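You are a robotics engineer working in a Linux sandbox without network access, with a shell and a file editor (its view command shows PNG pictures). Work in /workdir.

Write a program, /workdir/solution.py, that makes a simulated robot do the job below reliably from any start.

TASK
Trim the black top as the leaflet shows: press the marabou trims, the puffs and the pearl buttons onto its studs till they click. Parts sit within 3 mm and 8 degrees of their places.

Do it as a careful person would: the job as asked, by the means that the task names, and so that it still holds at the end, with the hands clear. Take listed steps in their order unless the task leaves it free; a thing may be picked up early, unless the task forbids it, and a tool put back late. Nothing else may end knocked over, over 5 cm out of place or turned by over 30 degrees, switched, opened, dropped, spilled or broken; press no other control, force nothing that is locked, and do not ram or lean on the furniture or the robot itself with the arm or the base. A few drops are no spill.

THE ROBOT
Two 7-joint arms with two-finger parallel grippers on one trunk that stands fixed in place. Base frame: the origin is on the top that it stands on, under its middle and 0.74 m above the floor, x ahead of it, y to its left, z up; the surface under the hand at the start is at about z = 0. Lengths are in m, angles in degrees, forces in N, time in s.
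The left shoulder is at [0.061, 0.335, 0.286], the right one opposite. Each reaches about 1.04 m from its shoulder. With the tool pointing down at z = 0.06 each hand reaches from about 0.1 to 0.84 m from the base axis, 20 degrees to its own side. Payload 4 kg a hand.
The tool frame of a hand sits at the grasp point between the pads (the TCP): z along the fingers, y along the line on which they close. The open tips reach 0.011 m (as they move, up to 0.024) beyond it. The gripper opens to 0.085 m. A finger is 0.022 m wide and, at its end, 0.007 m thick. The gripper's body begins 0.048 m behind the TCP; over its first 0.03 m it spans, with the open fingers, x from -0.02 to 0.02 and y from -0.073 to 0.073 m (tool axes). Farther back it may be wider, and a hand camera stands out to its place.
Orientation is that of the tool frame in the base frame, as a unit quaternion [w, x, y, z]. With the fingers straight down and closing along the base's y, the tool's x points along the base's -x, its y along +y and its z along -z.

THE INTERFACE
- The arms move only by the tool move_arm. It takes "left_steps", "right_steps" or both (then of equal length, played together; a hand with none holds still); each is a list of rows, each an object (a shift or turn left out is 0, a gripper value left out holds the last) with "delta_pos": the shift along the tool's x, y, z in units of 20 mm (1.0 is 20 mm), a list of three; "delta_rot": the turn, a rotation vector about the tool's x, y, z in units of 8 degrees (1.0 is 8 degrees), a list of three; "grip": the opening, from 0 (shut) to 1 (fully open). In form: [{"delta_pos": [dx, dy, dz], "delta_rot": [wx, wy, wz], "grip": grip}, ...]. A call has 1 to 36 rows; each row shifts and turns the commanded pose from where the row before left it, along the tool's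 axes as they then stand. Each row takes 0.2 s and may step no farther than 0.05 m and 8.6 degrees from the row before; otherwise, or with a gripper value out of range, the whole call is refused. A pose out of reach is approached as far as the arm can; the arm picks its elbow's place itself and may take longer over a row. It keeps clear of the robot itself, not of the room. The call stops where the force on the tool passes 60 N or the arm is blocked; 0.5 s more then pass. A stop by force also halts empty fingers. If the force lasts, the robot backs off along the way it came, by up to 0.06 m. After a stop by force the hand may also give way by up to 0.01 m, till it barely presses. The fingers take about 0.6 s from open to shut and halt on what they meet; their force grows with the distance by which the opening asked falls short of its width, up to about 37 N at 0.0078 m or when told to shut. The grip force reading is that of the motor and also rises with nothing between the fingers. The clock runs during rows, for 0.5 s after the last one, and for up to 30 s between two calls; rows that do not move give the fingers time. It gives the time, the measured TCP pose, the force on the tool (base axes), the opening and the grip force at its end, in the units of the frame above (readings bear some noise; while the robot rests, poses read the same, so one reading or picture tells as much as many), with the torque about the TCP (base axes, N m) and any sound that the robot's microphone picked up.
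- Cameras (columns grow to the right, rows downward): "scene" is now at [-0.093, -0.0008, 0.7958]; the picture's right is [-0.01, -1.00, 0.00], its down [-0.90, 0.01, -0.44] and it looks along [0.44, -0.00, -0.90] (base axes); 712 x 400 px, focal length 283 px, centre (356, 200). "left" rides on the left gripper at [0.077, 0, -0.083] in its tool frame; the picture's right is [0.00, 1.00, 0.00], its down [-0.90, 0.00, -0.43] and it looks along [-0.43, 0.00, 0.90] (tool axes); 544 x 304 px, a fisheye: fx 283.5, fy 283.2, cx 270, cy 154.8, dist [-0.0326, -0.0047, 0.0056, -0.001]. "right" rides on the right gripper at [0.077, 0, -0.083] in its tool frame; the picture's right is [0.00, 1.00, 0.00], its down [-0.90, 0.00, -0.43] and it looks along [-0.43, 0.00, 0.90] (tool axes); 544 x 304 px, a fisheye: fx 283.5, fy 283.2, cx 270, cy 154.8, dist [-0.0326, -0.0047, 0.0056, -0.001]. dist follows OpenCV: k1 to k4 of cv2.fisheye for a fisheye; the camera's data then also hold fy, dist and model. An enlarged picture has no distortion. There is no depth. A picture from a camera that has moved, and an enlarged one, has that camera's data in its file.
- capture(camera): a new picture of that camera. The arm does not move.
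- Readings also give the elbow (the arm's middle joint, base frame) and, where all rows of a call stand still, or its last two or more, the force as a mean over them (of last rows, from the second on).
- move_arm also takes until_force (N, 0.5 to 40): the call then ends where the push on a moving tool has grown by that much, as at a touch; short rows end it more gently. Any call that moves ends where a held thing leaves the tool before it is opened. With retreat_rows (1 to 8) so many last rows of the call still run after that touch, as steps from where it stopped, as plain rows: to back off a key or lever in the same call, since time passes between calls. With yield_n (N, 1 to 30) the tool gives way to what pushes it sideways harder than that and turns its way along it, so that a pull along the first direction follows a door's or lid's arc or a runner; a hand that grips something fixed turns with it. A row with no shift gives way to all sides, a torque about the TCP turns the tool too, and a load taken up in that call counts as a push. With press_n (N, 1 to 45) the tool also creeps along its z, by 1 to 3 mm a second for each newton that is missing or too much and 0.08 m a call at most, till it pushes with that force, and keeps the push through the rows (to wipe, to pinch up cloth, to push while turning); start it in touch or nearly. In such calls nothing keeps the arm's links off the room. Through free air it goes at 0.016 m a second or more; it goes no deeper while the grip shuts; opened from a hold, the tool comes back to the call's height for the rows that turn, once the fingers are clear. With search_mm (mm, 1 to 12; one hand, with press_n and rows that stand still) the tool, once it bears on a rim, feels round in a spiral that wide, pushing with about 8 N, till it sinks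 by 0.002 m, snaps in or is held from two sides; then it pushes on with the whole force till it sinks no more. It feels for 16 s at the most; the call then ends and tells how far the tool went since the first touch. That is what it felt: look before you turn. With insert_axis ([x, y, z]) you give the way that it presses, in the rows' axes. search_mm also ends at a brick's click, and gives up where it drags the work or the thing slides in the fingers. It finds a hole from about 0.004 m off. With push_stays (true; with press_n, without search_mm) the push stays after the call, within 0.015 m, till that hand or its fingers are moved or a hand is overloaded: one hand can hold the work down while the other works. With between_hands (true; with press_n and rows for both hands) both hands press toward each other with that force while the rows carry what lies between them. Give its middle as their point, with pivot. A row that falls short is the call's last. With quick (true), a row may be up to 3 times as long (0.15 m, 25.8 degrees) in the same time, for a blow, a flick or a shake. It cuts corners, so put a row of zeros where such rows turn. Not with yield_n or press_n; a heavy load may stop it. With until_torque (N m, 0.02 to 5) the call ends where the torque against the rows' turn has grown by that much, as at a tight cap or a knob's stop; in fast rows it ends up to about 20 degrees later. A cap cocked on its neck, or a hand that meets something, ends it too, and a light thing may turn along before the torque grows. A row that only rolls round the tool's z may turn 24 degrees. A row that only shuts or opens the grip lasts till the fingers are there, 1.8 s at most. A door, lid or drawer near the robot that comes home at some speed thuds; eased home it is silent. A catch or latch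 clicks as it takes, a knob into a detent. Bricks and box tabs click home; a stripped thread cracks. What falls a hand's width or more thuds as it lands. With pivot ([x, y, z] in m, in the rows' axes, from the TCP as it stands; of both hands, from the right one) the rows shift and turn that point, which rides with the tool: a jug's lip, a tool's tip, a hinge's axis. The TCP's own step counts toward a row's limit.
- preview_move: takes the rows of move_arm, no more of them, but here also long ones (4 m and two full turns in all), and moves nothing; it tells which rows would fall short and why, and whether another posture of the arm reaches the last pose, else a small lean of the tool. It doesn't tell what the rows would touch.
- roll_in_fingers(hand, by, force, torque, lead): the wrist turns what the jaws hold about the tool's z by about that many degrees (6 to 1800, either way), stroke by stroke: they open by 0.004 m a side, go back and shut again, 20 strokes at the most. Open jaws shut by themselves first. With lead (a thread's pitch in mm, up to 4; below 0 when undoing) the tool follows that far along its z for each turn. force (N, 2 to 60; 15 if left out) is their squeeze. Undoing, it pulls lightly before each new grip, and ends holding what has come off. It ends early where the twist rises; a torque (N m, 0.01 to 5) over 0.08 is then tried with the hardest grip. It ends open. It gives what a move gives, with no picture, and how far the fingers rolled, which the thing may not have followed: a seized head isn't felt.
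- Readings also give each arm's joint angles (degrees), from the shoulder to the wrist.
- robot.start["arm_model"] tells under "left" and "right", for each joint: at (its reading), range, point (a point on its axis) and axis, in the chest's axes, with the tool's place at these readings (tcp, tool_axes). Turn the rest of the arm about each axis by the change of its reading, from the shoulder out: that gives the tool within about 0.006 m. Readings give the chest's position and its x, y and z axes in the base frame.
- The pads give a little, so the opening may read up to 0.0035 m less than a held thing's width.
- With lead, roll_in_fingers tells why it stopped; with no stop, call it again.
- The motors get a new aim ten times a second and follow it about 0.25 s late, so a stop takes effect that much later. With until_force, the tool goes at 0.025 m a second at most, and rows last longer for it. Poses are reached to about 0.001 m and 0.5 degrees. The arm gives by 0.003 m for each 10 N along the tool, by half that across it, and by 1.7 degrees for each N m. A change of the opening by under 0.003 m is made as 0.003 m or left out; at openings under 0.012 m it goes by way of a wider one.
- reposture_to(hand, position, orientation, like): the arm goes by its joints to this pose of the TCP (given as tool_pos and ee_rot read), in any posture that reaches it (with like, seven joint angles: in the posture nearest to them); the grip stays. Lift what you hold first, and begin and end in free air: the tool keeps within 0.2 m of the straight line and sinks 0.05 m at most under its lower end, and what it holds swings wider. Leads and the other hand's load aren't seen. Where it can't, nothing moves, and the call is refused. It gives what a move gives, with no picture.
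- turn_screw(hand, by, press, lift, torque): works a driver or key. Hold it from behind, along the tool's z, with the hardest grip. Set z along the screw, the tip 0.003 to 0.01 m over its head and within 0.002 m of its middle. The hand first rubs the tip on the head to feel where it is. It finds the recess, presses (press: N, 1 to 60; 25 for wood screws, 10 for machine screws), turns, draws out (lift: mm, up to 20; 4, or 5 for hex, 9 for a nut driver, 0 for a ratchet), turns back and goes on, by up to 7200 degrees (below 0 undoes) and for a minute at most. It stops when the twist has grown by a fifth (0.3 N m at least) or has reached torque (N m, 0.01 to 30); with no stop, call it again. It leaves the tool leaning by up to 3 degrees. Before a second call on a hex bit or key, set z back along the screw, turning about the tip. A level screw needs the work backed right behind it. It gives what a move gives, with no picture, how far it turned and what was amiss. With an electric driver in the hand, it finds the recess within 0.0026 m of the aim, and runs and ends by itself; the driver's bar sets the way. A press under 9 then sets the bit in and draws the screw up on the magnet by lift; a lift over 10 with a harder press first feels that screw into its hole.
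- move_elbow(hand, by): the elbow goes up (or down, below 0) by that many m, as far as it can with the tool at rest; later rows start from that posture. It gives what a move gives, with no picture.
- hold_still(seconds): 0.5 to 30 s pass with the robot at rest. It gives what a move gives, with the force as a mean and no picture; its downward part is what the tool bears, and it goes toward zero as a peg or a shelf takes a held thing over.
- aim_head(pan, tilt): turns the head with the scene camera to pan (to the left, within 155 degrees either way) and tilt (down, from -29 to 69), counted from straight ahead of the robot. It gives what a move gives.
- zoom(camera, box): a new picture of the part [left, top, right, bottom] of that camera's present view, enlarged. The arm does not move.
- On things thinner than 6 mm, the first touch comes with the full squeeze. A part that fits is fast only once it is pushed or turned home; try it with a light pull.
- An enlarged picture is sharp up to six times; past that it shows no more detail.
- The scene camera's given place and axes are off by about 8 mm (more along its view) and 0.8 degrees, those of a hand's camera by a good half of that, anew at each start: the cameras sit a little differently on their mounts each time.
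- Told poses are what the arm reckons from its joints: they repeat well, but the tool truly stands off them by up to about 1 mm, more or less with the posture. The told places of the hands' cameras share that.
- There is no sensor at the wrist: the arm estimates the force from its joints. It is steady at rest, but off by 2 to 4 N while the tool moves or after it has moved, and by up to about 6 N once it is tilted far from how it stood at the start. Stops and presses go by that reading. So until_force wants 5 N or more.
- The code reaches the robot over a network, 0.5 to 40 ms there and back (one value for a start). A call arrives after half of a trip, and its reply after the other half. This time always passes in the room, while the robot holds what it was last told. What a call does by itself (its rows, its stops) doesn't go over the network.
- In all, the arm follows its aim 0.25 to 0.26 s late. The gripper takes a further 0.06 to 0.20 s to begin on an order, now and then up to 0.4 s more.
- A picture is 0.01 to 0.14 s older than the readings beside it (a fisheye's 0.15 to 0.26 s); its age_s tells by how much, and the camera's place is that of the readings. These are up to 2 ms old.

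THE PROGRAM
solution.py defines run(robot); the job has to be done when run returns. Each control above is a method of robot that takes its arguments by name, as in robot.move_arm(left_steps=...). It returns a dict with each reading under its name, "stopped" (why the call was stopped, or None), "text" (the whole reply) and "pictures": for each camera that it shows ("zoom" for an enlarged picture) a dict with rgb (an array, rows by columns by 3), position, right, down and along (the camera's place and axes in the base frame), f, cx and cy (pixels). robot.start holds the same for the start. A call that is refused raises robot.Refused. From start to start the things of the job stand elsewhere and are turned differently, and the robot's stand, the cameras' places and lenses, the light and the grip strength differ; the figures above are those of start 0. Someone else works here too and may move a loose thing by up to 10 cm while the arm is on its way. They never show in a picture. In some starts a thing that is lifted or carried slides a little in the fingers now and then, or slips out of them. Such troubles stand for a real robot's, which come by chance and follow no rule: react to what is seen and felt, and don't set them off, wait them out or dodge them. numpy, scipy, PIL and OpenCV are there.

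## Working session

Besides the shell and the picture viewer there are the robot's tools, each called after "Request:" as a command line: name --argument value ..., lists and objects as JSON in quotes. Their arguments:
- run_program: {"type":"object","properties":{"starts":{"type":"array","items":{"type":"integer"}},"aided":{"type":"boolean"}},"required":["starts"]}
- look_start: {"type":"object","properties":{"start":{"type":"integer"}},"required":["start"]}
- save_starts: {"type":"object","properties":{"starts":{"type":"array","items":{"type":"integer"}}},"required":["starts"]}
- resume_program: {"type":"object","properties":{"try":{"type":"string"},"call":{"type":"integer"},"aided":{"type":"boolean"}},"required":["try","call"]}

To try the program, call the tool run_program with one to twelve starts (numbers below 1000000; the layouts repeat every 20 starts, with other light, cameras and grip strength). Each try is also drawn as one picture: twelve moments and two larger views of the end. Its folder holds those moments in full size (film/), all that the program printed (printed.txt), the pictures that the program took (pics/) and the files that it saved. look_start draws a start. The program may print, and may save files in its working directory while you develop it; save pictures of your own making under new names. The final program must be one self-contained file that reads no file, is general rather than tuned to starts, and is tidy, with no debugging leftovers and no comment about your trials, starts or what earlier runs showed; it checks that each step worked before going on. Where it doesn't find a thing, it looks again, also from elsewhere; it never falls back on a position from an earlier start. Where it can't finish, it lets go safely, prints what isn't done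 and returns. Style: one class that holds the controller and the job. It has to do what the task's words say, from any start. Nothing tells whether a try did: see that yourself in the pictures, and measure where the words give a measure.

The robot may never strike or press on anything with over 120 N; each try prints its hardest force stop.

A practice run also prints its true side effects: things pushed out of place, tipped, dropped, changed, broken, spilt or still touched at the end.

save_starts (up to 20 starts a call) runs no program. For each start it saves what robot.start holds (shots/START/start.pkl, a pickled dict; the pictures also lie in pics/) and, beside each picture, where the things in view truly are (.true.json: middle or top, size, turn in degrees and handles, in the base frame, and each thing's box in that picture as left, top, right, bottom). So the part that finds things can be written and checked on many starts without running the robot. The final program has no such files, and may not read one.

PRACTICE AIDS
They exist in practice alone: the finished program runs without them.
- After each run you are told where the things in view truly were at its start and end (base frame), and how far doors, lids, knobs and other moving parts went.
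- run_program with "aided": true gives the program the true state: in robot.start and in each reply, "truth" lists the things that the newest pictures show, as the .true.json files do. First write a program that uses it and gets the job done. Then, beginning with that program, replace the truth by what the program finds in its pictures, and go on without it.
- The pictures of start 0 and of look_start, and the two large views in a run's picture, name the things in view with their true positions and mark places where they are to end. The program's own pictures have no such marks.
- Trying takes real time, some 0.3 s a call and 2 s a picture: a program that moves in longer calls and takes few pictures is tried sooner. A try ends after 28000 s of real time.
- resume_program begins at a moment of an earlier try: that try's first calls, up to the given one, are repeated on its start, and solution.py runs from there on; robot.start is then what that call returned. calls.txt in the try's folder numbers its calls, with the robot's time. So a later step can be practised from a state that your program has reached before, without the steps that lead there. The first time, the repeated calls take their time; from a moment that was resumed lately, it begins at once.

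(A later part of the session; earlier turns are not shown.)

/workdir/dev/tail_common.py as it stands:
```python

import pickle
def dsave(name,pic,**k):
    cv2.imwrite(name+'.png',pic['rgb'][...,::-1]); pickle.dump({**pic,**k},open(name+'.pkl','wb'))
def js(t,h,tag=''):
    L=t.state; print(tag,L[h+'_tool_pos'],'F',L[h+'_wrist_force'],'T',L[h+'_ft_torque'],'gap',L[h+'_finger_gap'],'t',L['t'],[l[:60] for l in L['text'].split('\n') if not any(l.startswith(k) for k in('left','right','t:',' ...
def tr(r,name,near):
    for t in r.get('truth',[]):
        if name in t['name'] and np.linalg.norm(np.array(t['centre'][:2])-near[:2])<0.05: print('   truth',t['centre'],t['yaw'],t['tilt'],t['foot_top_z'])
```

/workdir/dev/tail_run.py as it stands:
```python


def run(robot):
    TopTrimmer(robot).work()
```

```bash
cd /workdir; ls; wc -l src/*; cat dev/build.sh; cat dev/aid_7.py
```

```text
__pycache__
dev
pics
runs
shots
solution.py
src
start0
v
  155 src/0_head.py
  140 src/1_kin.py
  134 src/2_move.py
  195 src/3_see.py
  340 src/4_parts.py
  180 src/5_plan.py
  208 src/6_hand.py
  242 src/7_stray.py
   72 src/8_job.py
 1666 total
#!/bin/sh
# build.sh [tail]: solution.py from src (+ logging and an experiment tail); no argument = the final program
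cd /workdir
if [ -n "$1" ]; then cat src/*.py dev/tail_common.py dev/aid_7.py $1 > solution.py; else cat src/*.py dev/tail_run.py > solution.py; fi
python3 -m py_compile solution.py
import traceback
def instrument(robot):
    t=TopTrimmer(robot); np.set_printoptions(precision=4,suppress=True,linewidth=200)
    log=[]; ol=t.look; oc=t.call; oz=robot.zoom; last={}
    class R:
        def __getattr__(s,k): return getattr(robot,k)
        def zoom(s,**a): r=oz(**a); last['truth']=r.get('truth'); return r
    t.robot=R(); t.log=log; t.last=last
    def look(c,w=None):
        v=ol(c,w); log.append(dict(vars(v),truth=last.get('truth'),t=t.state['t'],parts=[dict(vars(p)) for p in t.parts],placed=[dict(vars(p)) for p in t.placed]))
        if c in HANDS:
            p,R_=t.pose(c)
            for x in last.get('truth') or []:
                d=R_.T@(np.array(x['centre'])-p)
                if np.linalg.norm(d)<0.06 and 'top' not in x['name'][-4:]: print(f"      #{len(log)-1} truth {x['name'][-6:]} {x['centre']} in tool {(d*1000).round()} yaw {x['yaw']} tilt {x['tilt']} z {x['foot_top_z']}")
        return v
    def call(k,**a):
        r=oc(k,**a); extra=[l[:150] for l in r['text'].split('\n') if not any(l.startswith(k) for k in('left','right','t:','chest','head','stops so','heard: snap','pictures')) and 'force on the tool changed' not in l and l.strip()]
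        if extra and k!='reposture_to' or r['stopped'] and 'changed' not in r['stopped']: print('      !',k,r['t'],extra)
        return r
    t.look=look; t.call=call
    def wrap_(name,before=None,after=None):
        f=getattr(t,name)
        def g(*a,**k):
            if before: before(*a,**k)
            r=f(*a,**k)
            if after: after(r,*a,**k)
            return r
        setattr(t,name,g)
    def ang(g): return Rotation.from_matrix(pointing_down(0).T@g.rot).as_euler('YXZ',degrees=True).round()[:2]
    wrap_('carry_out',lambda P: t.note(f"plan: #{len(log)} {P.part.kind} {P.part.pos} yaw {P.part.yaw:.0f} tilt {P.part.tilt} -> {P.target.pos} {'PLACE' if P.target in t.places else 'spot'} {P.hand} {ang(P.grasp)} along {P.grasp.pos[0]:.3f} keep {P.keep}"))
    wrap_("turn_over",lambda P: t.note(f"turn: #{len(log)} {P.part.kind} {P.part.pos} yaw {P.part.yaw:.0f} tilt {P.part.tilt} swing {P.swing} {P.hand} {ang(P.grasp)}"))
    wrap_('press',None,lambda r,h,f,**o: t.note(f"press {f} {o or ''}: {t.pose(h)[0]} F {t.state[h+'_wrist_force']} gap {t.gap(h)} fast {t.fast} {[l[7:30] for l in t.state['text'].splitlines() if l.startswith('heard')]}"))
    wrap_('held_ends',None,lambda r,v,p: t.note(f"ends {(r*1000).round(1)}"))
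    wrap_('sight_studs',None,lambda r,h,p: t.note(f"studs {((r-p.pos)*1000).round(1)}"))
    wrap_('seat',None,lambda r,h,g,s: t.note(f"seat {g.kind} {r} off {((t.pose(h)[0]-t.tool_at(g,s)[0])*1000).round(1)}"))
    wrap_('move',None,lambda r,h,p,R,step=0,**o: o.get('until_force') and r and t.note(f"touch {((t.pose(h)[0]-p)*1000).round(1)} F {t.state[h+'_wrist_force']}"))
    wrap_('match_shape',None,lambda r,k,g,l: len(l)==1 and setattr(t,'score',r[0]))
    wrap_('tamp',lambda *a: t.note('TAMP'))
    wrap_('find_stray',None,lambda r,k: t.note(f"stray #{len(log)} {k} score {getattr(t,'score',0):.2f} {r}"))
    wrap_('search',lambda k: t.note(f"search #{len(log)} {k}"))
    t.wrap_=wrap_
    on=t.note
    def note(x):
        on(x)
        if isinstance(x,Exception) and not isinstance(x,RuntimeError): print('CRASH',traceback.format_exc())
    t.note=note
    wrap_('touch_top',None,lambda r,h,s,R: t.note(f"TOP {r*1000:.1f}"))
    wrap_('grip',None,lambda r,h,*a: t.note(f"grip {r} gap {t.gap(h)} force {t.state[h+'_grip_force']}"))
    def save():
        pickle.dump(dict(views=log,board=t.board,mount=t.mount,room=vars(t.room) if t.room else None),open('data.pkl','wb'))
        print('-'*60)
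    t.save=save
    return t
```

```bash
cd /workdir; sed -i "s/print('-'\*60)/print(' '*2450+'.')/" dev/aid_7.py; cp -r src dev/src_v5; cat src/0_head.py src/1_kin.py src/2_move.py
```

```text
"""Trims the black top: buttons, white trims, black trims and puffs, in the leaflet's order."""
import itertools
import re
from dataclasses import dataclass, replace
from types import SimpleNamespace

import cv2
import numpy as np
from scipy import ndimage
from scipy.optimize import least_squares
from scipy.spatial.transform import Rotation

HANDS = ("left", "right")
UP = np.array([0.0, 0.0, 1.0])

# The kit. The board's frame lies in the middle of the studs, x toward the straps.
ROW = (-0.155, -0.079, -0.038, 0.038, 0.079, 0.155)
STUDS = np.array([(0.0735, y) for y in ROW] + [(-0.1097, y) for y in ROW]
                 + [(0.0235, 0), (-0.0196, 0), (-0.0627, 0), (0.1385, -0.095), (0.1385, 0.095)])
PLACES = {"button": [(0.0235, 0), (-0.0196, 0), (-0.0627, 0)],
          "white trim": [(0.0735, -0.117), (0.0735, 0), (0.0735, 0.117)],
          "black trim": [(-0.1097, 0.117), (-0.1097, 0), (-0.1097, -0.117)],
          "puff": [(0.1385, -0.095), (0.1385, 0.095)]}
SEAT_Z = 0.0237  # the foot of a part that sits on its stud before it clicks
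STUD_Z = 0.0225
STUD_RADIUS = 0.0065
TOP_MIDDLE, TOP_HALF = np.array([-0.018, 0.0]), np.array([0.105, 0.175])

BOARD_MIDDLE, BOARD_HALF = np.array([0.015, 0.0]), np.array([0.149, 0.204])
BOARD_Z = 0.0215
BASE_MIDDLE, BASE_HALF = np.array([0.015, 0.0, 0.006]), np.array([0.154, 0.2095, 0.006])
CUP_MIDDLE, CUP_HALF = np.array([0.012, 0.089, BOARD_Z]), np.array([0.041, 0.059, 0.0135])
BRACKET_MIDDLE, BRACKET_HALF = np.array([-0.003, 0.218, 0.003]), np.array([0.013, 0.014, 0.004])
TABLE_FRONT, TABLE_RIGHT = -0.42, -0.6
LEAFLET_FOOT, LEAFLET_RIDGE = np.array([0.0965, 0.21, 0.0]), np.array([0.055, 0.21, 0.265])

# Each kind of part. half: half its length between the round ends; outline: rings of (radius, height); waist: the
# height at which it is widest; spare: how far the finger tips stay above its foot; carry: the height at which it is
# carried; cover: the least share of its outline that has its colour. For a round part that has toppled, tilts: those
# at which it rests on its side; body and cap: the rings that have its colour and those that don't; leans: the hand's
# leans before and after turning it.
TRIM = SimpleNamespace(
    half=0.045, radius=0.011, waist=0.008, spare=0.0035, carry=0.048, cover=0.6,
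    outline=((0.009, 0.001), (0.011, 0.006), (0.011, 0.011), (0.008, 0.016), (0.003, 0.019)))
BUTTON = SimpleNamespace(
    half=0.0, radius=0.01, waist=0.005, spare=0.002, carry=0.046, cover=0.1,
    outline=((0.0096, 0.0), (0.0096, 0.0095), (0.004, 0.013)),
    body=((0.0098, 0.0), (0.0098, 0.0095)), cap=((0.008, 0.0095), (0.006, 0.0118), (0.002, 0.013)),
    tilts=(90,), leans=((40, 40), (30, 50), (50, 30), (20, 60)))
PUFF = SimpleNamespace(
    half=0.0, radius=0.017, waist=0.012, spare=0.005, carry=0.057, cover=0.5,
    outline=((0.011, 0.001), (0.016, 0.007), (0.017, 0.013), (0.015, 0.02), (0.01, 0.026), (0.004, 0.028)),
    body=((0.011, 0.002), (0.016, 0.007), (0.0175, 0.014), (0.015, 0.021), (0.01, 0.026), (0.004, 0.028)),
    cap=((0.01, 0.0), (0.01, 0.002)),
    tilts=(45, 90, 135), leans=((45, 45), (35, 55), (55, 35), (25, 65), (38, 38)))
KINDS = {"button": BUTTON, "white trim": TRIM, "black trim": TRIM, "puff": PUFF}
# Weights of log red, green and blue by which each kind stands out from the table by about 4.
CONTRAST = {"button": (6, 0, -6), "white trim": (-32, 0, 32), "black trim": (-1, -1, -1), "puff": (12, -12, 0)}

# The robot.
MAST = (((0, 0, 0), (0, 0, 0.03), 0.058), ((0, 0, 0), (0, 0, 0.3), 0.04), ((-0.02, 0, 0.3), (-0.12, 0, 0.8), 0.06))
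PLATE_MIDDLE, PLATE_HALF = np.array([0.02, 0.0, 0.098]), np.array([0.052, 0.027, 0.012])
FULL_GAP = 0.085
TIP = 0.024
WIDE = (-0.7, -0.55, 0.7, 0.3)
CLOSE = (-0.53, -0.55, 0.53, 0.53)
HAND_CAMERA = np.array([0.077, 0.0, -0.083])
HOVER = 0.075
RELEASE = 0.008
KEEP = 0.02
JOINT_MARGIN = np.radians([12, 6, 12, 3, 12, 6, 12])


@dataclass(eq=False)
class Part:
    """A part, or a place for one: the middle of its foot, its heading, how much of it was seen, and its tilt.

    The tilt (None if unknown) is about the part's length, or toward the heading for a round part.
    """
    kind: str
    pos: np.ndarray
    yaw: float = 0.0
    whole: float = 1.0
    tilt: float = 0.0

    @property
    def on_side(self):
        return self.tilt not in (None, 0, 180)


def turn(axis, degrees):
    """Rotation matrix about the x, y or z axis."""
    return Rotation.from_euler(axis, degrees, degrees=True).as_matrix()


def pointing_down(yaw, pitch=0.0, roll=0.0):
    """Tool orientation; the hand's camera lies toward the heading `yaw`."""
    return turn("z", yaw) @ np.diag([1.0, -1.0, -1.0]) @ turn("y", pitch) @ turn("x", roll)


def drawn_back(pos, rot, distance):
    """A tool pose drawn back along the fingers, and raised if they lean far."""
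    return pos - distance * rot[:, 2] + UP * distance * max(0.85 + rot[2, 2], 0), rot


def heading(vector):
    return np.degrees(np.arctan2(vector[1], vector[0]))


def wrap(angle, period=360.0):
    return (angle + period / 2) % period - period / 2


def to_segment(points, a, b):
    """Distance of each point from the segment a-b."""
    a, b = np.asarray(a, float), np.asarray(b, float)
    share = np.clip((points - a) @ (b - a) / max((b - a) @ (b - a), 1e-12), 0, 1)
    return np.linalg.norm(points - a - share[..., None] * (b - a), axis=-1)


def beyond(excess):
    """Distance from a box, given by how far each coordinate lies beyond the box's faces."""
    return np.linalg.norm(np.maximum(excess, 0), axis=-1) + np.minimum(excess.max(axis=-1), 0)


def corners(middle, half):
    return middle + np.array(list(itertools.product((-1, 1), repeat=len(half)))) * half


def lattice(xs, ys, z=0.0):
    """A level grid of points."""
    return np.stack(np.meshgrid(xs, ys, [z], indexing="ij"), axis=-1)[:, :, 0]


class TopTrimmer:
    def __init__(self, robot):
        self.robot = robot
        self.state = robot.start
        self.arms = {hand: self.read_arm_model(hand) for hand in HANDS}
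        self.mount = {camera: np.zeros(6) for camera in HANDS + ("scene",)}
        self.board = None
        self.room = None
        self.scene_view = None
        self.table_tint = {}
        self.parts = []
        self.places = []
        self.placed = []
        self.overview = []
        self.before = []
        self.misses = []
        self.patience = 0
        self.dropped = set()
        self.astray = False
        self.fast = False
        self.resting = {}

    # ------------------------------------------------------------------ kinematics

    def read_arm_model(self, hand):
        model = self.robot.start["arm_model"][hand]
        chest = np.array(self.robot.start["chest position"])
        chest_axes = np.array(self.robot.start["chest axes"]).T
        axes = np.array(model["axis"]) @ chest_axes.T
        axes /= np.linalg.norm(axes, axis=1)[:, None]
        cross = np.array([np.cross(np.eye(3), axis) for axis in axes])
        points = np.array(model["point"]) @ chest_axes.T + chest
        tcp = chest_axes @ model["tcp"] + chest
        return SimpleNamespace(
            at=np.radians(model["at"]), limits=np.radians(model["range"]), axes=axes,
            cross=cross, cross2=cross @ cross, points=points, tcp=tcp,
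            tool=chest_axes @ np.array(model["tool_axes"]).T,
            shoulder=np.r_[points[0, :2], points[1, 2]],
            upper=np.linalg.norm(points[3] - points[1]), fore=np.linalg.norm(points[5] - points[3]),
            wrist=np.linalg.norm(tcp - points[5]))

    def forward(self, hand, q):
        """Tool position and orientation, and the joints' points and axes."""
        arm = self.arms[hand]
        change = (q - arm.at)[:, None, None]
        turns = np.eye(3) + np.sin(change) * arm.cross + (1 - np.cos(change)) * arm.cross2
        rot, shift = np.eye(3), np.zeros(3)
        points, axes = np.empty((7, 3)), np.empty((7, 3))
        for i in range(7):
            points[i], axes[i] = rot @ arm.points[i] + shift, rot @ arm.axes[i]
            rot = rot @ turns[i]
            shift = points[i] - rot @ arm.points[i]
        return rot @ arm.tcp + shift, rot @ arm.tool, points, axes

    def follow(self, hand, q, pos, rot, rounds=6):
        """The joints after the least motion from q to a nearby pose, or None if out of range."""
        for _ in range(rounds):
            now, now_rot, points, axes = self.forward(hand, q)
            error = np.r_[pos - now, cv2.Rodrigues(rot @ now_rot.T)[0].ravel()]
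            if np.linalg.norm(error) < 1e-3:
                limits = self.arms[hand].limits
                inside = (q > limits[:, 0] + JOINT_MARGIN) & (q < limits[:, 1] - JOINT_MARGIN)
                return q if inside.all() else None
            jacobian = np.vstack([np.cross(axes, now - points).T, axes.T])
            step = jacobian.T @ np.linalg.solve(jacobian @ jacobian.T + 1e-6 * np.eye(6), error)
            q = q + step * min(1.0, 0.3 / np.abs(step).max())
        return None

    def posture(self, hand, pos, rot):
        """Joints for a tool pose with the elbow up, or None if there are none."""
        arm = self.arms[hand]
        reach = pos - arm.wrist * rot[:, 2] - arm.shoulder
        span = np.linalg.norm(reach)
        if not arm.upper - arm.fore + 0.1 < span < arm.upper + arm.fore - 0.012:
            return None
        bearing = np.arctan2(reach[1], reach[0])
        outward = np.array([np.cos(bearing), np.sin(bearing), 0.0])
        q = np.zeros(7)
        q[0] = bearing * arm.axes[0, 2]
        q[1] = np.arccos(reach[2] / span) - np.arccos(
            (arm.upper ** 2 + span ** 2 - arm.fore ** 2) / (2 * arm.upper * span))
        q[3] = np.arccos((span ** 2 - arm.upper ** 2 - arm.fore ** 2) / (2 * arm.upper * arm.fore))
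        q[5] = np.pi - np.arctan2(rot[:, 2] @ outward, -rot[2, 2]) - q[1] - q[3]
        _, unrolled, _, axes = self.forward(hand, q)
        q[6] = np.arctan2(np.cross(unrolled[:, 0], rot[:, 0]) @ axes[6], unrolled[:, 0] @ rot[:, 0])
        return self.follow(hand, q, pos, rot, rounds=14)

    def joints(self, hand):
        return np.radians(self.state[hand + "_joint angles"])

    def pose(self, hand):
        w, x, y, z = self.state[hand + "_ee_rot"]
        return np.array(self.state[hand + "_tool_pos"]), Rotation.from_quat([x, y, z, w]).as_matrix()

    def gap(self, hand):
        return self.state[hand + "_finger_gap"]

    # ------------------------------------------------------------------ clearances

    @staticmethod
    def hand_balls(pos, rot, gap):
        """Balls (x, y, z, radius) that cover the gripper, its camera and the wrist."""
        half = gap / 2
        side = [(x, half + 0.004, z, 0.004) for x in (-0.007, 0.007) for z in (0.020, 0.011)]
        side += [(x, y, z, r) for x in (-0.007, 0.007) for y, z, r in (
            (half + 0.011, 0.0, 0.008), (half + 0.026, -0.02, 0.012), (0.052 + 0.12 * gap, -0.05, 0.013))]
        side += [(0, 0.046, -0.072, 0.022), (0.05, 0.022, -0.16, 0.028)]
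        middle = [(0, 0, -0.07, 0.03), (0, 0, -0.10, 0.04), (0, 0, -0.13, 0.04), (0, 0, -0.17, 0.042),
                  (0, 0, -0.21, 0.042), (0.083, 0, -0.097, 0.028), (0.05, 0, -0.11, 0.025)]
        balls = np.array(side + [(x, -y, z, r) for x, y, z, r in side] + middle)
        balls[:, :3] = balls[:, :3] @ rot.T + pos
        return balls

    def arm_balls(self, hand, q):
        """Balls that cover the upper arm, and those that cover the forearm."""
        pos, _, points, _ = self.forward(hand, q)
        upper = np.linspace(np.r_[points[1], 0.06], np.r_[points[3], 0.06], 9)
        fore = np.linspace(np.r_[points[3], 0.055], np.r_[points[5], 0.05], 7)
        wrist = np.r_[0.8 * points[5] + 0.2 * pos, 0.048]
        return upper, np.vstack([fore, wrist])

    def robot_balls(self, hand, q):
        """Balls that cover one arm in posture q."""
        return np.vstack([*self.arm_balls(hand, q), self.hand_balls(*self.forward(hand, q)[:2], self.gap(hand))])

    def leaflet_clearance(self, points):
        """Distance of each point from the leaflet, a wedge that leans back toward the wall."""
        x, y, yaw = self.room.leaflet
        local = (points - [x, y, 0.0]) @ turn("z", yaw)
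        slope = LEAFLET_RIDGE - LEAFLET_FOOT * [-1, 1, 1]
        before = (local - LEAFLET_RIDGE) @ [-slope[2], 0, slope[0]] / np.linalg.norm(slope)
        return beyond(np.stack([np.abs(local[..., 1]) - LEAFLET_FOOT[1],
                                np.maximum(before, local[..., 2] - LEAFLET_RIDGE[2])], axis=-1))

    def room_clearance(self, points):
        """Distance of each point from the walls, the leaflet, the head's mast and the arms' bases."""
        room = self.room
        leaflet = self.leaflet_clearance(points)
        bases = [to_segment(points, arm.shoulder * [1, 1, 0], arm.shoulder) - 0.05 for arm in self.arms.values()]
        mast = [to_segment(points, a, b) - radius for a, b, radius in MAST]
        mast.append(beyond(np.abs(points - PLATE_MIDDLE) - PLATE_HALF))
        return np.minimum.reduce([room.back - points[:, 0], room.left - points[:, 1], leaflet, *bases, *mast])

    def clearance(self, hand, q, gap, other):
        """The least room that an arm has in posture q; `other` are the other arm's balls."""
        pos, rot, _, _ = self.forward(hand, q)
        upper, fore = self.arm_balls(hand, q)
        gripper = self.hand_balls(pos, rot, gap)
        balls = np.vstack([upper[4:], fore, gripper])
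        gaps = [(self.room_clearance(balls[:, :3]) - balls[:, 3]).min()]
        for ours, theirs, keep in ((balls, other, 0.03), (gripper, upper, 0.0)):
            apart = np.linalg.norm(ours[:, None, :3] - theirs[:, :3], axis=2) - ours[:, 3:] - theirs[:, 3]
            gaps.append(apart.min() - keep)
        return min(gaps)

    def nearer_hands(self, spot):
        return sorted(HANDS, key=lambda hand: np.linalg.norm(self.arms[hand].shoulder - spot))

    @staticmethod
    def other(hand):
        return HANDS[1 - HANDS.index(hand)]

    # ------------------------------------------------------------------ motion

    def call(self, control, **arguments):
        """Runs a control, and listens for a stud that snaps shut or pops open."""
        self.state = getattr(self.robot, control)(**arguments)
        heard = " ".join(line for line in self.state["text"].splitlines() if line.startswith("heard"))
        for sound in re.findall("snap|click|pop", heard):
            self.fast = sound != "pop"
        return self.state

    def play(self, hand, rows, **options):
        """Plays rows; returns why they were stopped, or None."""
        for first in range(0, len(rows), 36):
            if self.call("move_arm", **{hand + "_steps": rows[first:first + 36]}, **options)["stopped"]:
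                return self.state["stopped"]
        return None

    @staticmethod
    def line(start, end, step=0.03, degrees=7.0):
        """Poses along the straight way between two poses, without the first."""
        rotvec = Rotation.from_matrix(start[1].T @ end[1]).as_rotvec()
        count = int(np.ceil(max(np.linalg.norm(end[0] - start[0]) / step,
                                np.degrees(np.linalg.norm(rotvec)) / degrees, 1)))
        return [(start[0] + (end[0] - start[0]) * share, start[1] @ Rotation.from_rotvec(rotvec * share).as_matrix())
                for share in np.arange(1, count + 1) / count]

    def rows(self, hand, poses):
        """The rows that lead from the present pose through these."""
        poses = [self.pose(hand)] + poses
        return [{"delta_pos": (a[1].T @ (b[0] - a[0]) / 0.02).tolist(),
                 "delta_rot": (Rotation.from_matrix(a[1].T @ b[1]).as_rotvec(degrees=True) / 8).tolist()}
                for a, b in zip(poses, poses[1:])]

    def move(self, hand, pos, rot, step=0.03, **options):
        return self.play(hand, self.rows(hand, self.line(self.pose(hand), (pos, rot), step)), **options)

    def feel(self, hand, pos, rot, step=0.001):
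        """Moves toward a pose till the tool meets something; returns whether it did.

        The force reading wanders, so a stop counts only once the tool gets no farther.
        """
        last = None
        while self.move(hand, pos, rot, step, until_force=5):
            here = self.pose(hand)[0]
            if np.linalg.norm(self.state[hand + "_wrist_force"]) > 10 or (
                    last is not None and np.linalg.norm(here - last) < 0.0007):
                return True
            last = here
        return False

    def set_gap(self, hand, gap):
        self.play(hand, [{"grip": float(np.clip(gap / FULL_GAP, 0, 1))}])

    def trace(self, hand, q, poses, gap, keep, load=None):
        """The posture of an arm that has followed poses from posture q; None if it can't with `keep` to spare.

        `load` are points of a held part in the tool's frame; with one, more room is kept away from the way's ends.
        """
        for pos, rot in poses:
            extra = 0.0
            if load is not None:
                extra = 0.2 * min(np.linalg.norm((pos - end[0])[:2]) for end in (poses[0], poses[-1]))
                if self.room_clearance(load @ rot.T + pos).min() < min(extra - 0.002, KEEP):
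                    return None
            q = self.follow(hand, q, pos, rot)
            if q is None or self.clearance(hand, q, gap, self.resting[self.other(hand)]) < min(keep + extra, KEEP):
                return None
        return q

    def swing_clearance(self, hand, start, end, other):
        """The least clearance on the way from one posture to another, joint by joint."""
        count = int(np.abs(end - start).max() / 0.06) + 2
        least = np.inf
        for q in np.linspace(start, end, count)[1:]:
            lowest = self.hand_balls(*self.forward(hand, q)[:2], self.gap(hand))[:, 2].min()
            least = min(least, self.clearance(hand, q, self.gap(hand), other), lowest - 0.03)
            if least < 0:
                break
        return least

    def swing_routes(self, hand, start, goal):
        """Series of postures that may lead from one to another: straight, through high ones, through scattered ones."""
        yield [goal]
        highs = [self.posture(hand, self.arms[hand].shoulder + [radius, 0, -0.05], pointing_down(0))
                 for radius in (0.36, 0.28)]
        middle = (start[0] + goal[0]) / 2
        for high, bearings in itertools.product(highs, (
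                (middle, middle), (start[0], goal[0]), (start[0], start[0]), (goal[0], goal[0]), (0.0, 0.0))):
            yield [np.r_[bearing, high[1:6], q[6]] for bearing, q in zip(bearings, (start, goal))] + [goal]
        limits, chance = self.arms[hand].limits, np.random.default_rng(0)
        for _ in range(300):
            shares = chance.random((2, 7))
            vias = [np.r_[q[0], highs[0][1:6], q[6]] * share + q * (1 - share) for q, share in zip((start, goal), shares)]
            vias = np.clip(vias + chance.normal(0, 0.2, (2, 7)), limits[:, 0] + JOINT_MARGIN, limits[:, 1] - JOINT_MARGIN)
            yield [*vias, goal]

    def swing(self, hand, goal):
        """Takes an empty hand to a posture by its joints."""
        start, other = self.joints(hand), self.robot_balls(self.other(hand), self.joints(self.other(hand)))
        wanted = min([0.025] + [0.8 * self.clearance(hand, q, self.gap(hand), other) for q in (start, goal)])
        for route in self.swing_routes(hand, start, goal):
            if all(self.swing_clearance(hand, a, b, other) >= wanted for a, b in zip([start] + route, route)):
                for q in route:
                    self.reposture(hand, q)
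                return
        raise RuntimeError(f"the {hand} arm finds no way")

    def reposture(self, hand, q):
        """Goes to a posture, in halves if the whole way is refused."""
        pos, rot, _, _ = self.forward(hand, q)
        x, y, z, w = Rotation.from_matrix(rot).as_quat()
        try:
            self.call("reposture_to", hand=hand, position=pos.tolist(), orientation=[w, x, y, z],
                      like=np.degrees(q).tolist())
        except self.robot.Refused as refusal:
            if np.abs(q - self.joints(hand)).max() < 0.6:
                raise RuntimeError(f"the {hand} arm can't take a posture: {refusal}") from None
            self.reposture(hand, (q + self.joints(hand)) / 2)
            self.reposture(hand, q)
        if self.state["stopped"]:
            raise RuntimeError(f"the {hand} arm was stopped on its way")

    def note(self, text):
        print(f"[{self.state['t']:6.1f} s] {text}")

    def attempt(self, step, *arguments):
        """Does a step; returns whether it went through, and tells why if it didn't."""
        try:
            step(*arguments)
        except Exception as mishap:
            self.note(mishap)
            return False
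        return True
```

```bash
cd /workdir; cat src/3_see.py
```

```text
    # ------------------------------------------------------------------ cameras

    def make_view(self, camera, picture):
        """A pinhole picture, with what is needed to measure in it."""
        return SimpleNamespace(
            camera=camera, rgb=picture["rgb"], position=np.array(picture["position"]), f=picture["f"],
            axes=np.column_stack([picture["right"], picture["down"], picture["along"]]),
            centre=np.array([picture["cx"], picture["cy"]]) - 0.5,
            tools={hand: (*self.pose(hand), self.gap(hand)) for hand in HANDS},
            joints={hand: self.joints(hand) for hand in HANDS})

    def look(self, camera, window=None):
        """A new picture; `window` is (left, top, right, bottom) in focal lengths from the centre."""
        if camera in HANDS:
            self.call("hold_still", seconds=0.5)  # a hand's picture lags behind the readings
        if window is None:
            return self.make_view(camera, self.robot.capture(camera=camera)["pictures"][camera])
        lens = self.robot.start["pictures"][camera]
        height, width = lens["rgb"].shape[:2]
        box = np.clip(np.multiply(window, lens["f"]) + [lens["cx"], lens["cy"]] * 2, 0, [width, height] * 2)
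        reply = self.robot.zoom(camera=camera, box=[int(edge) for edge in box])
        return self.make_view(camera, reply["pictures"]["zoom"])

    def scene_look(self, points):
        """An enlarged picture from the head that holds these points."""
        view = self.scene_view
        spread = (self.project(view, points) - view.centre) / view.f
        return self.look("scene", np.r_[spread.min(axis=0), spread.max(axis=0)])

    def camera_pose(self, view, mount=None):
        """The told pose of a camera, corrected for how it sits on its mount."""
        mount = self.mount[view.camera] if mount is None else mount
        return view.position + view.axes @ mount[:3], view.axes @ cv2.Rodrigues(mount[3:])[0]

    def project(self, view, points):
        position, axes = self.camera_pose(view)
        local = (points - position) @ axes
        return view.centre + view.f * local[..., :2] / np.maximum(local[..., 2:], 1e-3)

    def on_level(self, view, pixels, z, mount=None):
        """Where the rays through these pixels meet the level z."""
        position, axes = self.camera_pose(view, mount)
        flat = (pixels - view.centre) / view.f
        rays = flat @ axes[:, :2].T + axes[:, 2]
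        return position + rays * (z - position[2]) / np.minimum(rays[..., 2:], -1e-3)

    def sample(self, view, image, points):
        """The image's values at these points of the room; NaN outside it."""
        pixels = self.project(view, points).astype(np.float32)
        return cv2.remap(image, pixels, None, cv2.INTER_LINEAR, borderValue=(np.nan,) * 4)

    @staticmethod
    def brightness(view):
        return np.log(view.rgb.astype(np.float32).mean(axis=2) + 8)

    # ------------------------------------------------------------------ the board

    def from_board(self, points, z=0.0, board=None):
        """Points (x, y) of the board's frame in the base frame, at height z."""
        x, y, yaw = self.board if board is None else board
        return np.asarray(points) @ turn("z", yaw)[:, :2].T + [x, y, z]

    def to_board(self, points):
        return (points - [*self.board[:2], 0.0]) @ turn("z", self.board[2])

    def spot_top(self, view):
        """The rough pose of the black top: a dark oblong with a light border."""
        cell = 0.005
        xs, ys = np.arange(-0.1, 0.85, cell), np.arange(-0.75, 0.75, cell)
        grid = lattice(xs, ys, STUD_Z)
        bright = self.sample(view, self.brightness(view), grid)
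        bright = np.nan_to_num(bright, nan=float(np.nanmedian(bright)))
        span = np.arange(-48, 49) * cell
        best = (0.0, None)
        for yaw in range(-30, 31, 3):
            local = lattice(span, span)[..., :2] @ turn("z", yaw)[:2, :2]
            outside = np.max(np.abs(local - TOP_MIDDLE) - TOP_HALF, axis=-1)
            inner, border = outside < -0.005, (outside > 0.005) & (outside < 0.03)
            kernel = (border / border.sum() - inner / inner.sum()).astype(np.float32)
            contrast = cv2.filter2D(bright, -1, kernel)
            i, j = np.unravel_index(contrast.argmax(), contrast.shape)
            best = max(best, (contrast[i, j], (xs[i], ys[j], yaw)), key=lambda entry: entry[0])
        return np.array(best[1]) if best[0] > 0.5 else None

    def find_studs(self, view):
        """The pixels of the bright discs on the dark cloth."""
        cell = 0.0005
        xs, ys = np.arange(-0.17, 0.19, cell), np.arange(-0.22, 0.22, cell)
        grid = self.from_board(lattice(xs, ys)[..., :2], STUD_Z)
        bright = self.sample(view, cv2.GaussianBlur(self.brightness(view), (0, 0), 0.7), grid)
        unseen = np.isnan(bright)
        bright[unseen] = 0
        raised = bright - cv2.morphologyEx(bright, cv2.MORPH_OPEN, np.ones((37, 37), np.uint8))
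        labels, _ = ndimage.label(raised > 0.4)
        found = []
        for index, box in enumerate(ndimage.find_objects(labels), 1):
            blob = labels[box] == index
            if not 18 < min(blob.shape) <= max(blob.shape) < 44 or ndimage.binary_dilation(unseen[box]).any():
                continue
            blob &= raised[box] > 0.55 * np.median(raised[box][blob])
            hull = cv2.convexHull(np.argwhere(blob).astype(np.float32))
            moments = cv2.moments(hull)
            radius = np.sqrt(moments["m00"] / np.pi)
            if abs(radius * cell / STUD_RADIUS - 1) > 0.25 or cv2.minEnclosingCircle(hull)[1] > 1.16 * radius:
                continue
            middle = np.array([moments["m10"], moments["m01"]]) / moments["m00"] + [box[0].start, box[1].start]
            found.append(self.from_board(middle * cell + [xs[0], ys[0]], STUD_Z))
        return self.project(view, np.array(found).reshape(-1, 3))

    def match_studs(self, view, reach):
        """The pixels of the studs in view, and which studs they are; the board may be `reach` off."""
        pixels = self.find_studs(view)
        seen = self.on_level(view, pixels, STUD_Z)[:, :2]
        best = (0.0, np.zeros(len(seen), bool), np.zeros(len(seen), int))
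        for twist in (0.0, -1.5, 1.5, -3.0, 3.0) if reach > 0.01 else (0.0,):
            offsets = seen[:, None] - self.from_board(STUDS, board=self.board + [0, 0, twist])[:, :2]
            for shift in offsets[np.linalg.norm(offsets, axis=2) < reach]:
                misses = np.linalg.norm(offsets - shift, axis=2)
                votes = np.maximum(1 - (misses.min(axis=1) / min(reach, 0.008)) ** 2, 0)
                if votes.sum() > best[0]:
                    best = (votes.sum(), votes > 0, misses.argmin(axis=1))
        return pixels[best[1]], best[2][best[1]]

    def fit_studs(self, sightings, free_mount=True, free_board=True):
        """Fits the board's pose and the camera's mount to studs; returns them and the scatter."""
        spread = np.r_[[0.008] * 3, [0.015] * 3] if free_mount else np.full(6, 1e-6)
        spread = np.r_[spread, [0.1, 0.1, 20.0] if free_board else [1e-6] * 3]
        guess = np.r_[self.mount[sightings[0][0].camera], self.board]

        def misses(change):
            x = guess + change * spread
            return np.concatenate([
                (self.on_level(view, pixels, STUD_Z, x[:6]) - self.from_board(STUDS[which], STUD_Z, x[6:]))[:, :2]
                for view, pixels, which in sightings]).ravel()

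        change = least_squares(lambda c: np.r_[misses(c) / 0.0008, c], np.zeros(9), loss="soft_l1").x
        fitted = guess + change * spread
        return fitted[:6], fitted[6:], np.sqrt(np.mean(misses(change) ** 2))

    def find_board(self):
        """Finds the board from the head, turning the head if it isn't in view."""
        view = self.make_view("scene", self.robot.start["pictures"]["scene"])
        for aim in (None, (0, 60), (25, 55), (-25, 55), (0, 45)):
            if aim:
                self.call("aim_head", pan=aim[0], tilt=aim[1])
                view = self.look("scene")
            self.scene_view, self.board = view, self.spot_top(view)
            if self.board is None:
                continue
            close = self.scene_look(self.from_board(STUDS * 1.4, STUD_Z))
            pixels, which = self.match_studs(close, 0.03)
            if len(which) >= 9:
                self.board = self.fit_studs([(close, pixels, which)], free_mount=False)[1]
                return
        raise RuntimeError("the top's studs can't be found")

    def calibrate(self, hand):
        """Looks at the studs from several sides, to learn the board's pose and the camera's mount."""
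        sightings = []
        for swivel in (-115, 0, 115, 60, -60):
            pos = self.from_board((0.0, -0.06 * np.sin(np.radians(swivel))), 0.19)
            q = self.posture(hand, pos, pointing_down(heading(pos - self.arms[hand].shoulder) + swivel))
            if q is None or not self.attempt(self.swing, hand, q):
                continue
            view = self.look(hand, WIDE)
            pixels, which = self.match_studs(view, 0.04)
            if len(which) >= 6:
                sightings.append((view, pixels, which))
            if len(sightings) >= 3:
                mount, board, scatter = self.fit_studs(sightings)
                self.note(f"{hand} camera fitted to the studs within {scatter * 1000:.2f} mm")
                if scatter < 0.0015:
                    self.mount[hand], self.board = mount, board
                    return sightings
        raise RuntimeError(f"the {hand} camera can't be fitted to the studs")

    def rest_posture(self, hand):
        """A posture well out to the hand's own side, as far as the wall allows."""
        side = 1 if hand == "left" else -1
        for bearing in range(55, -20, -5):
            pos = self.arms[hand].shoulder + turn("z", side * bearing) @ [0.33, 0, -0.05]
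            q = self.posture(hand, pos, pointing_down(side * bearing))
            balls = np.vstack([self.arm_balls(hand, q)[1], self.hand_balls(*self.forward(hand, q)[:2], FULL_GAP)])
            if (self.room_clearance(balls[:, :3]) - balls[:, 3]).min() > 0.06:
                break
        return q

    def park(self, *hands):
        """Takes these arms to their rest, unless they are there."""
        for hand in hands:
            rest = self.rest_posture(hand)
            self.resting[hand] = self.robot_balls(hand, rest)
            if np.abs(self.joints(hand) - rest).max() > 0.03:
                self.swing(hand, rest)
```

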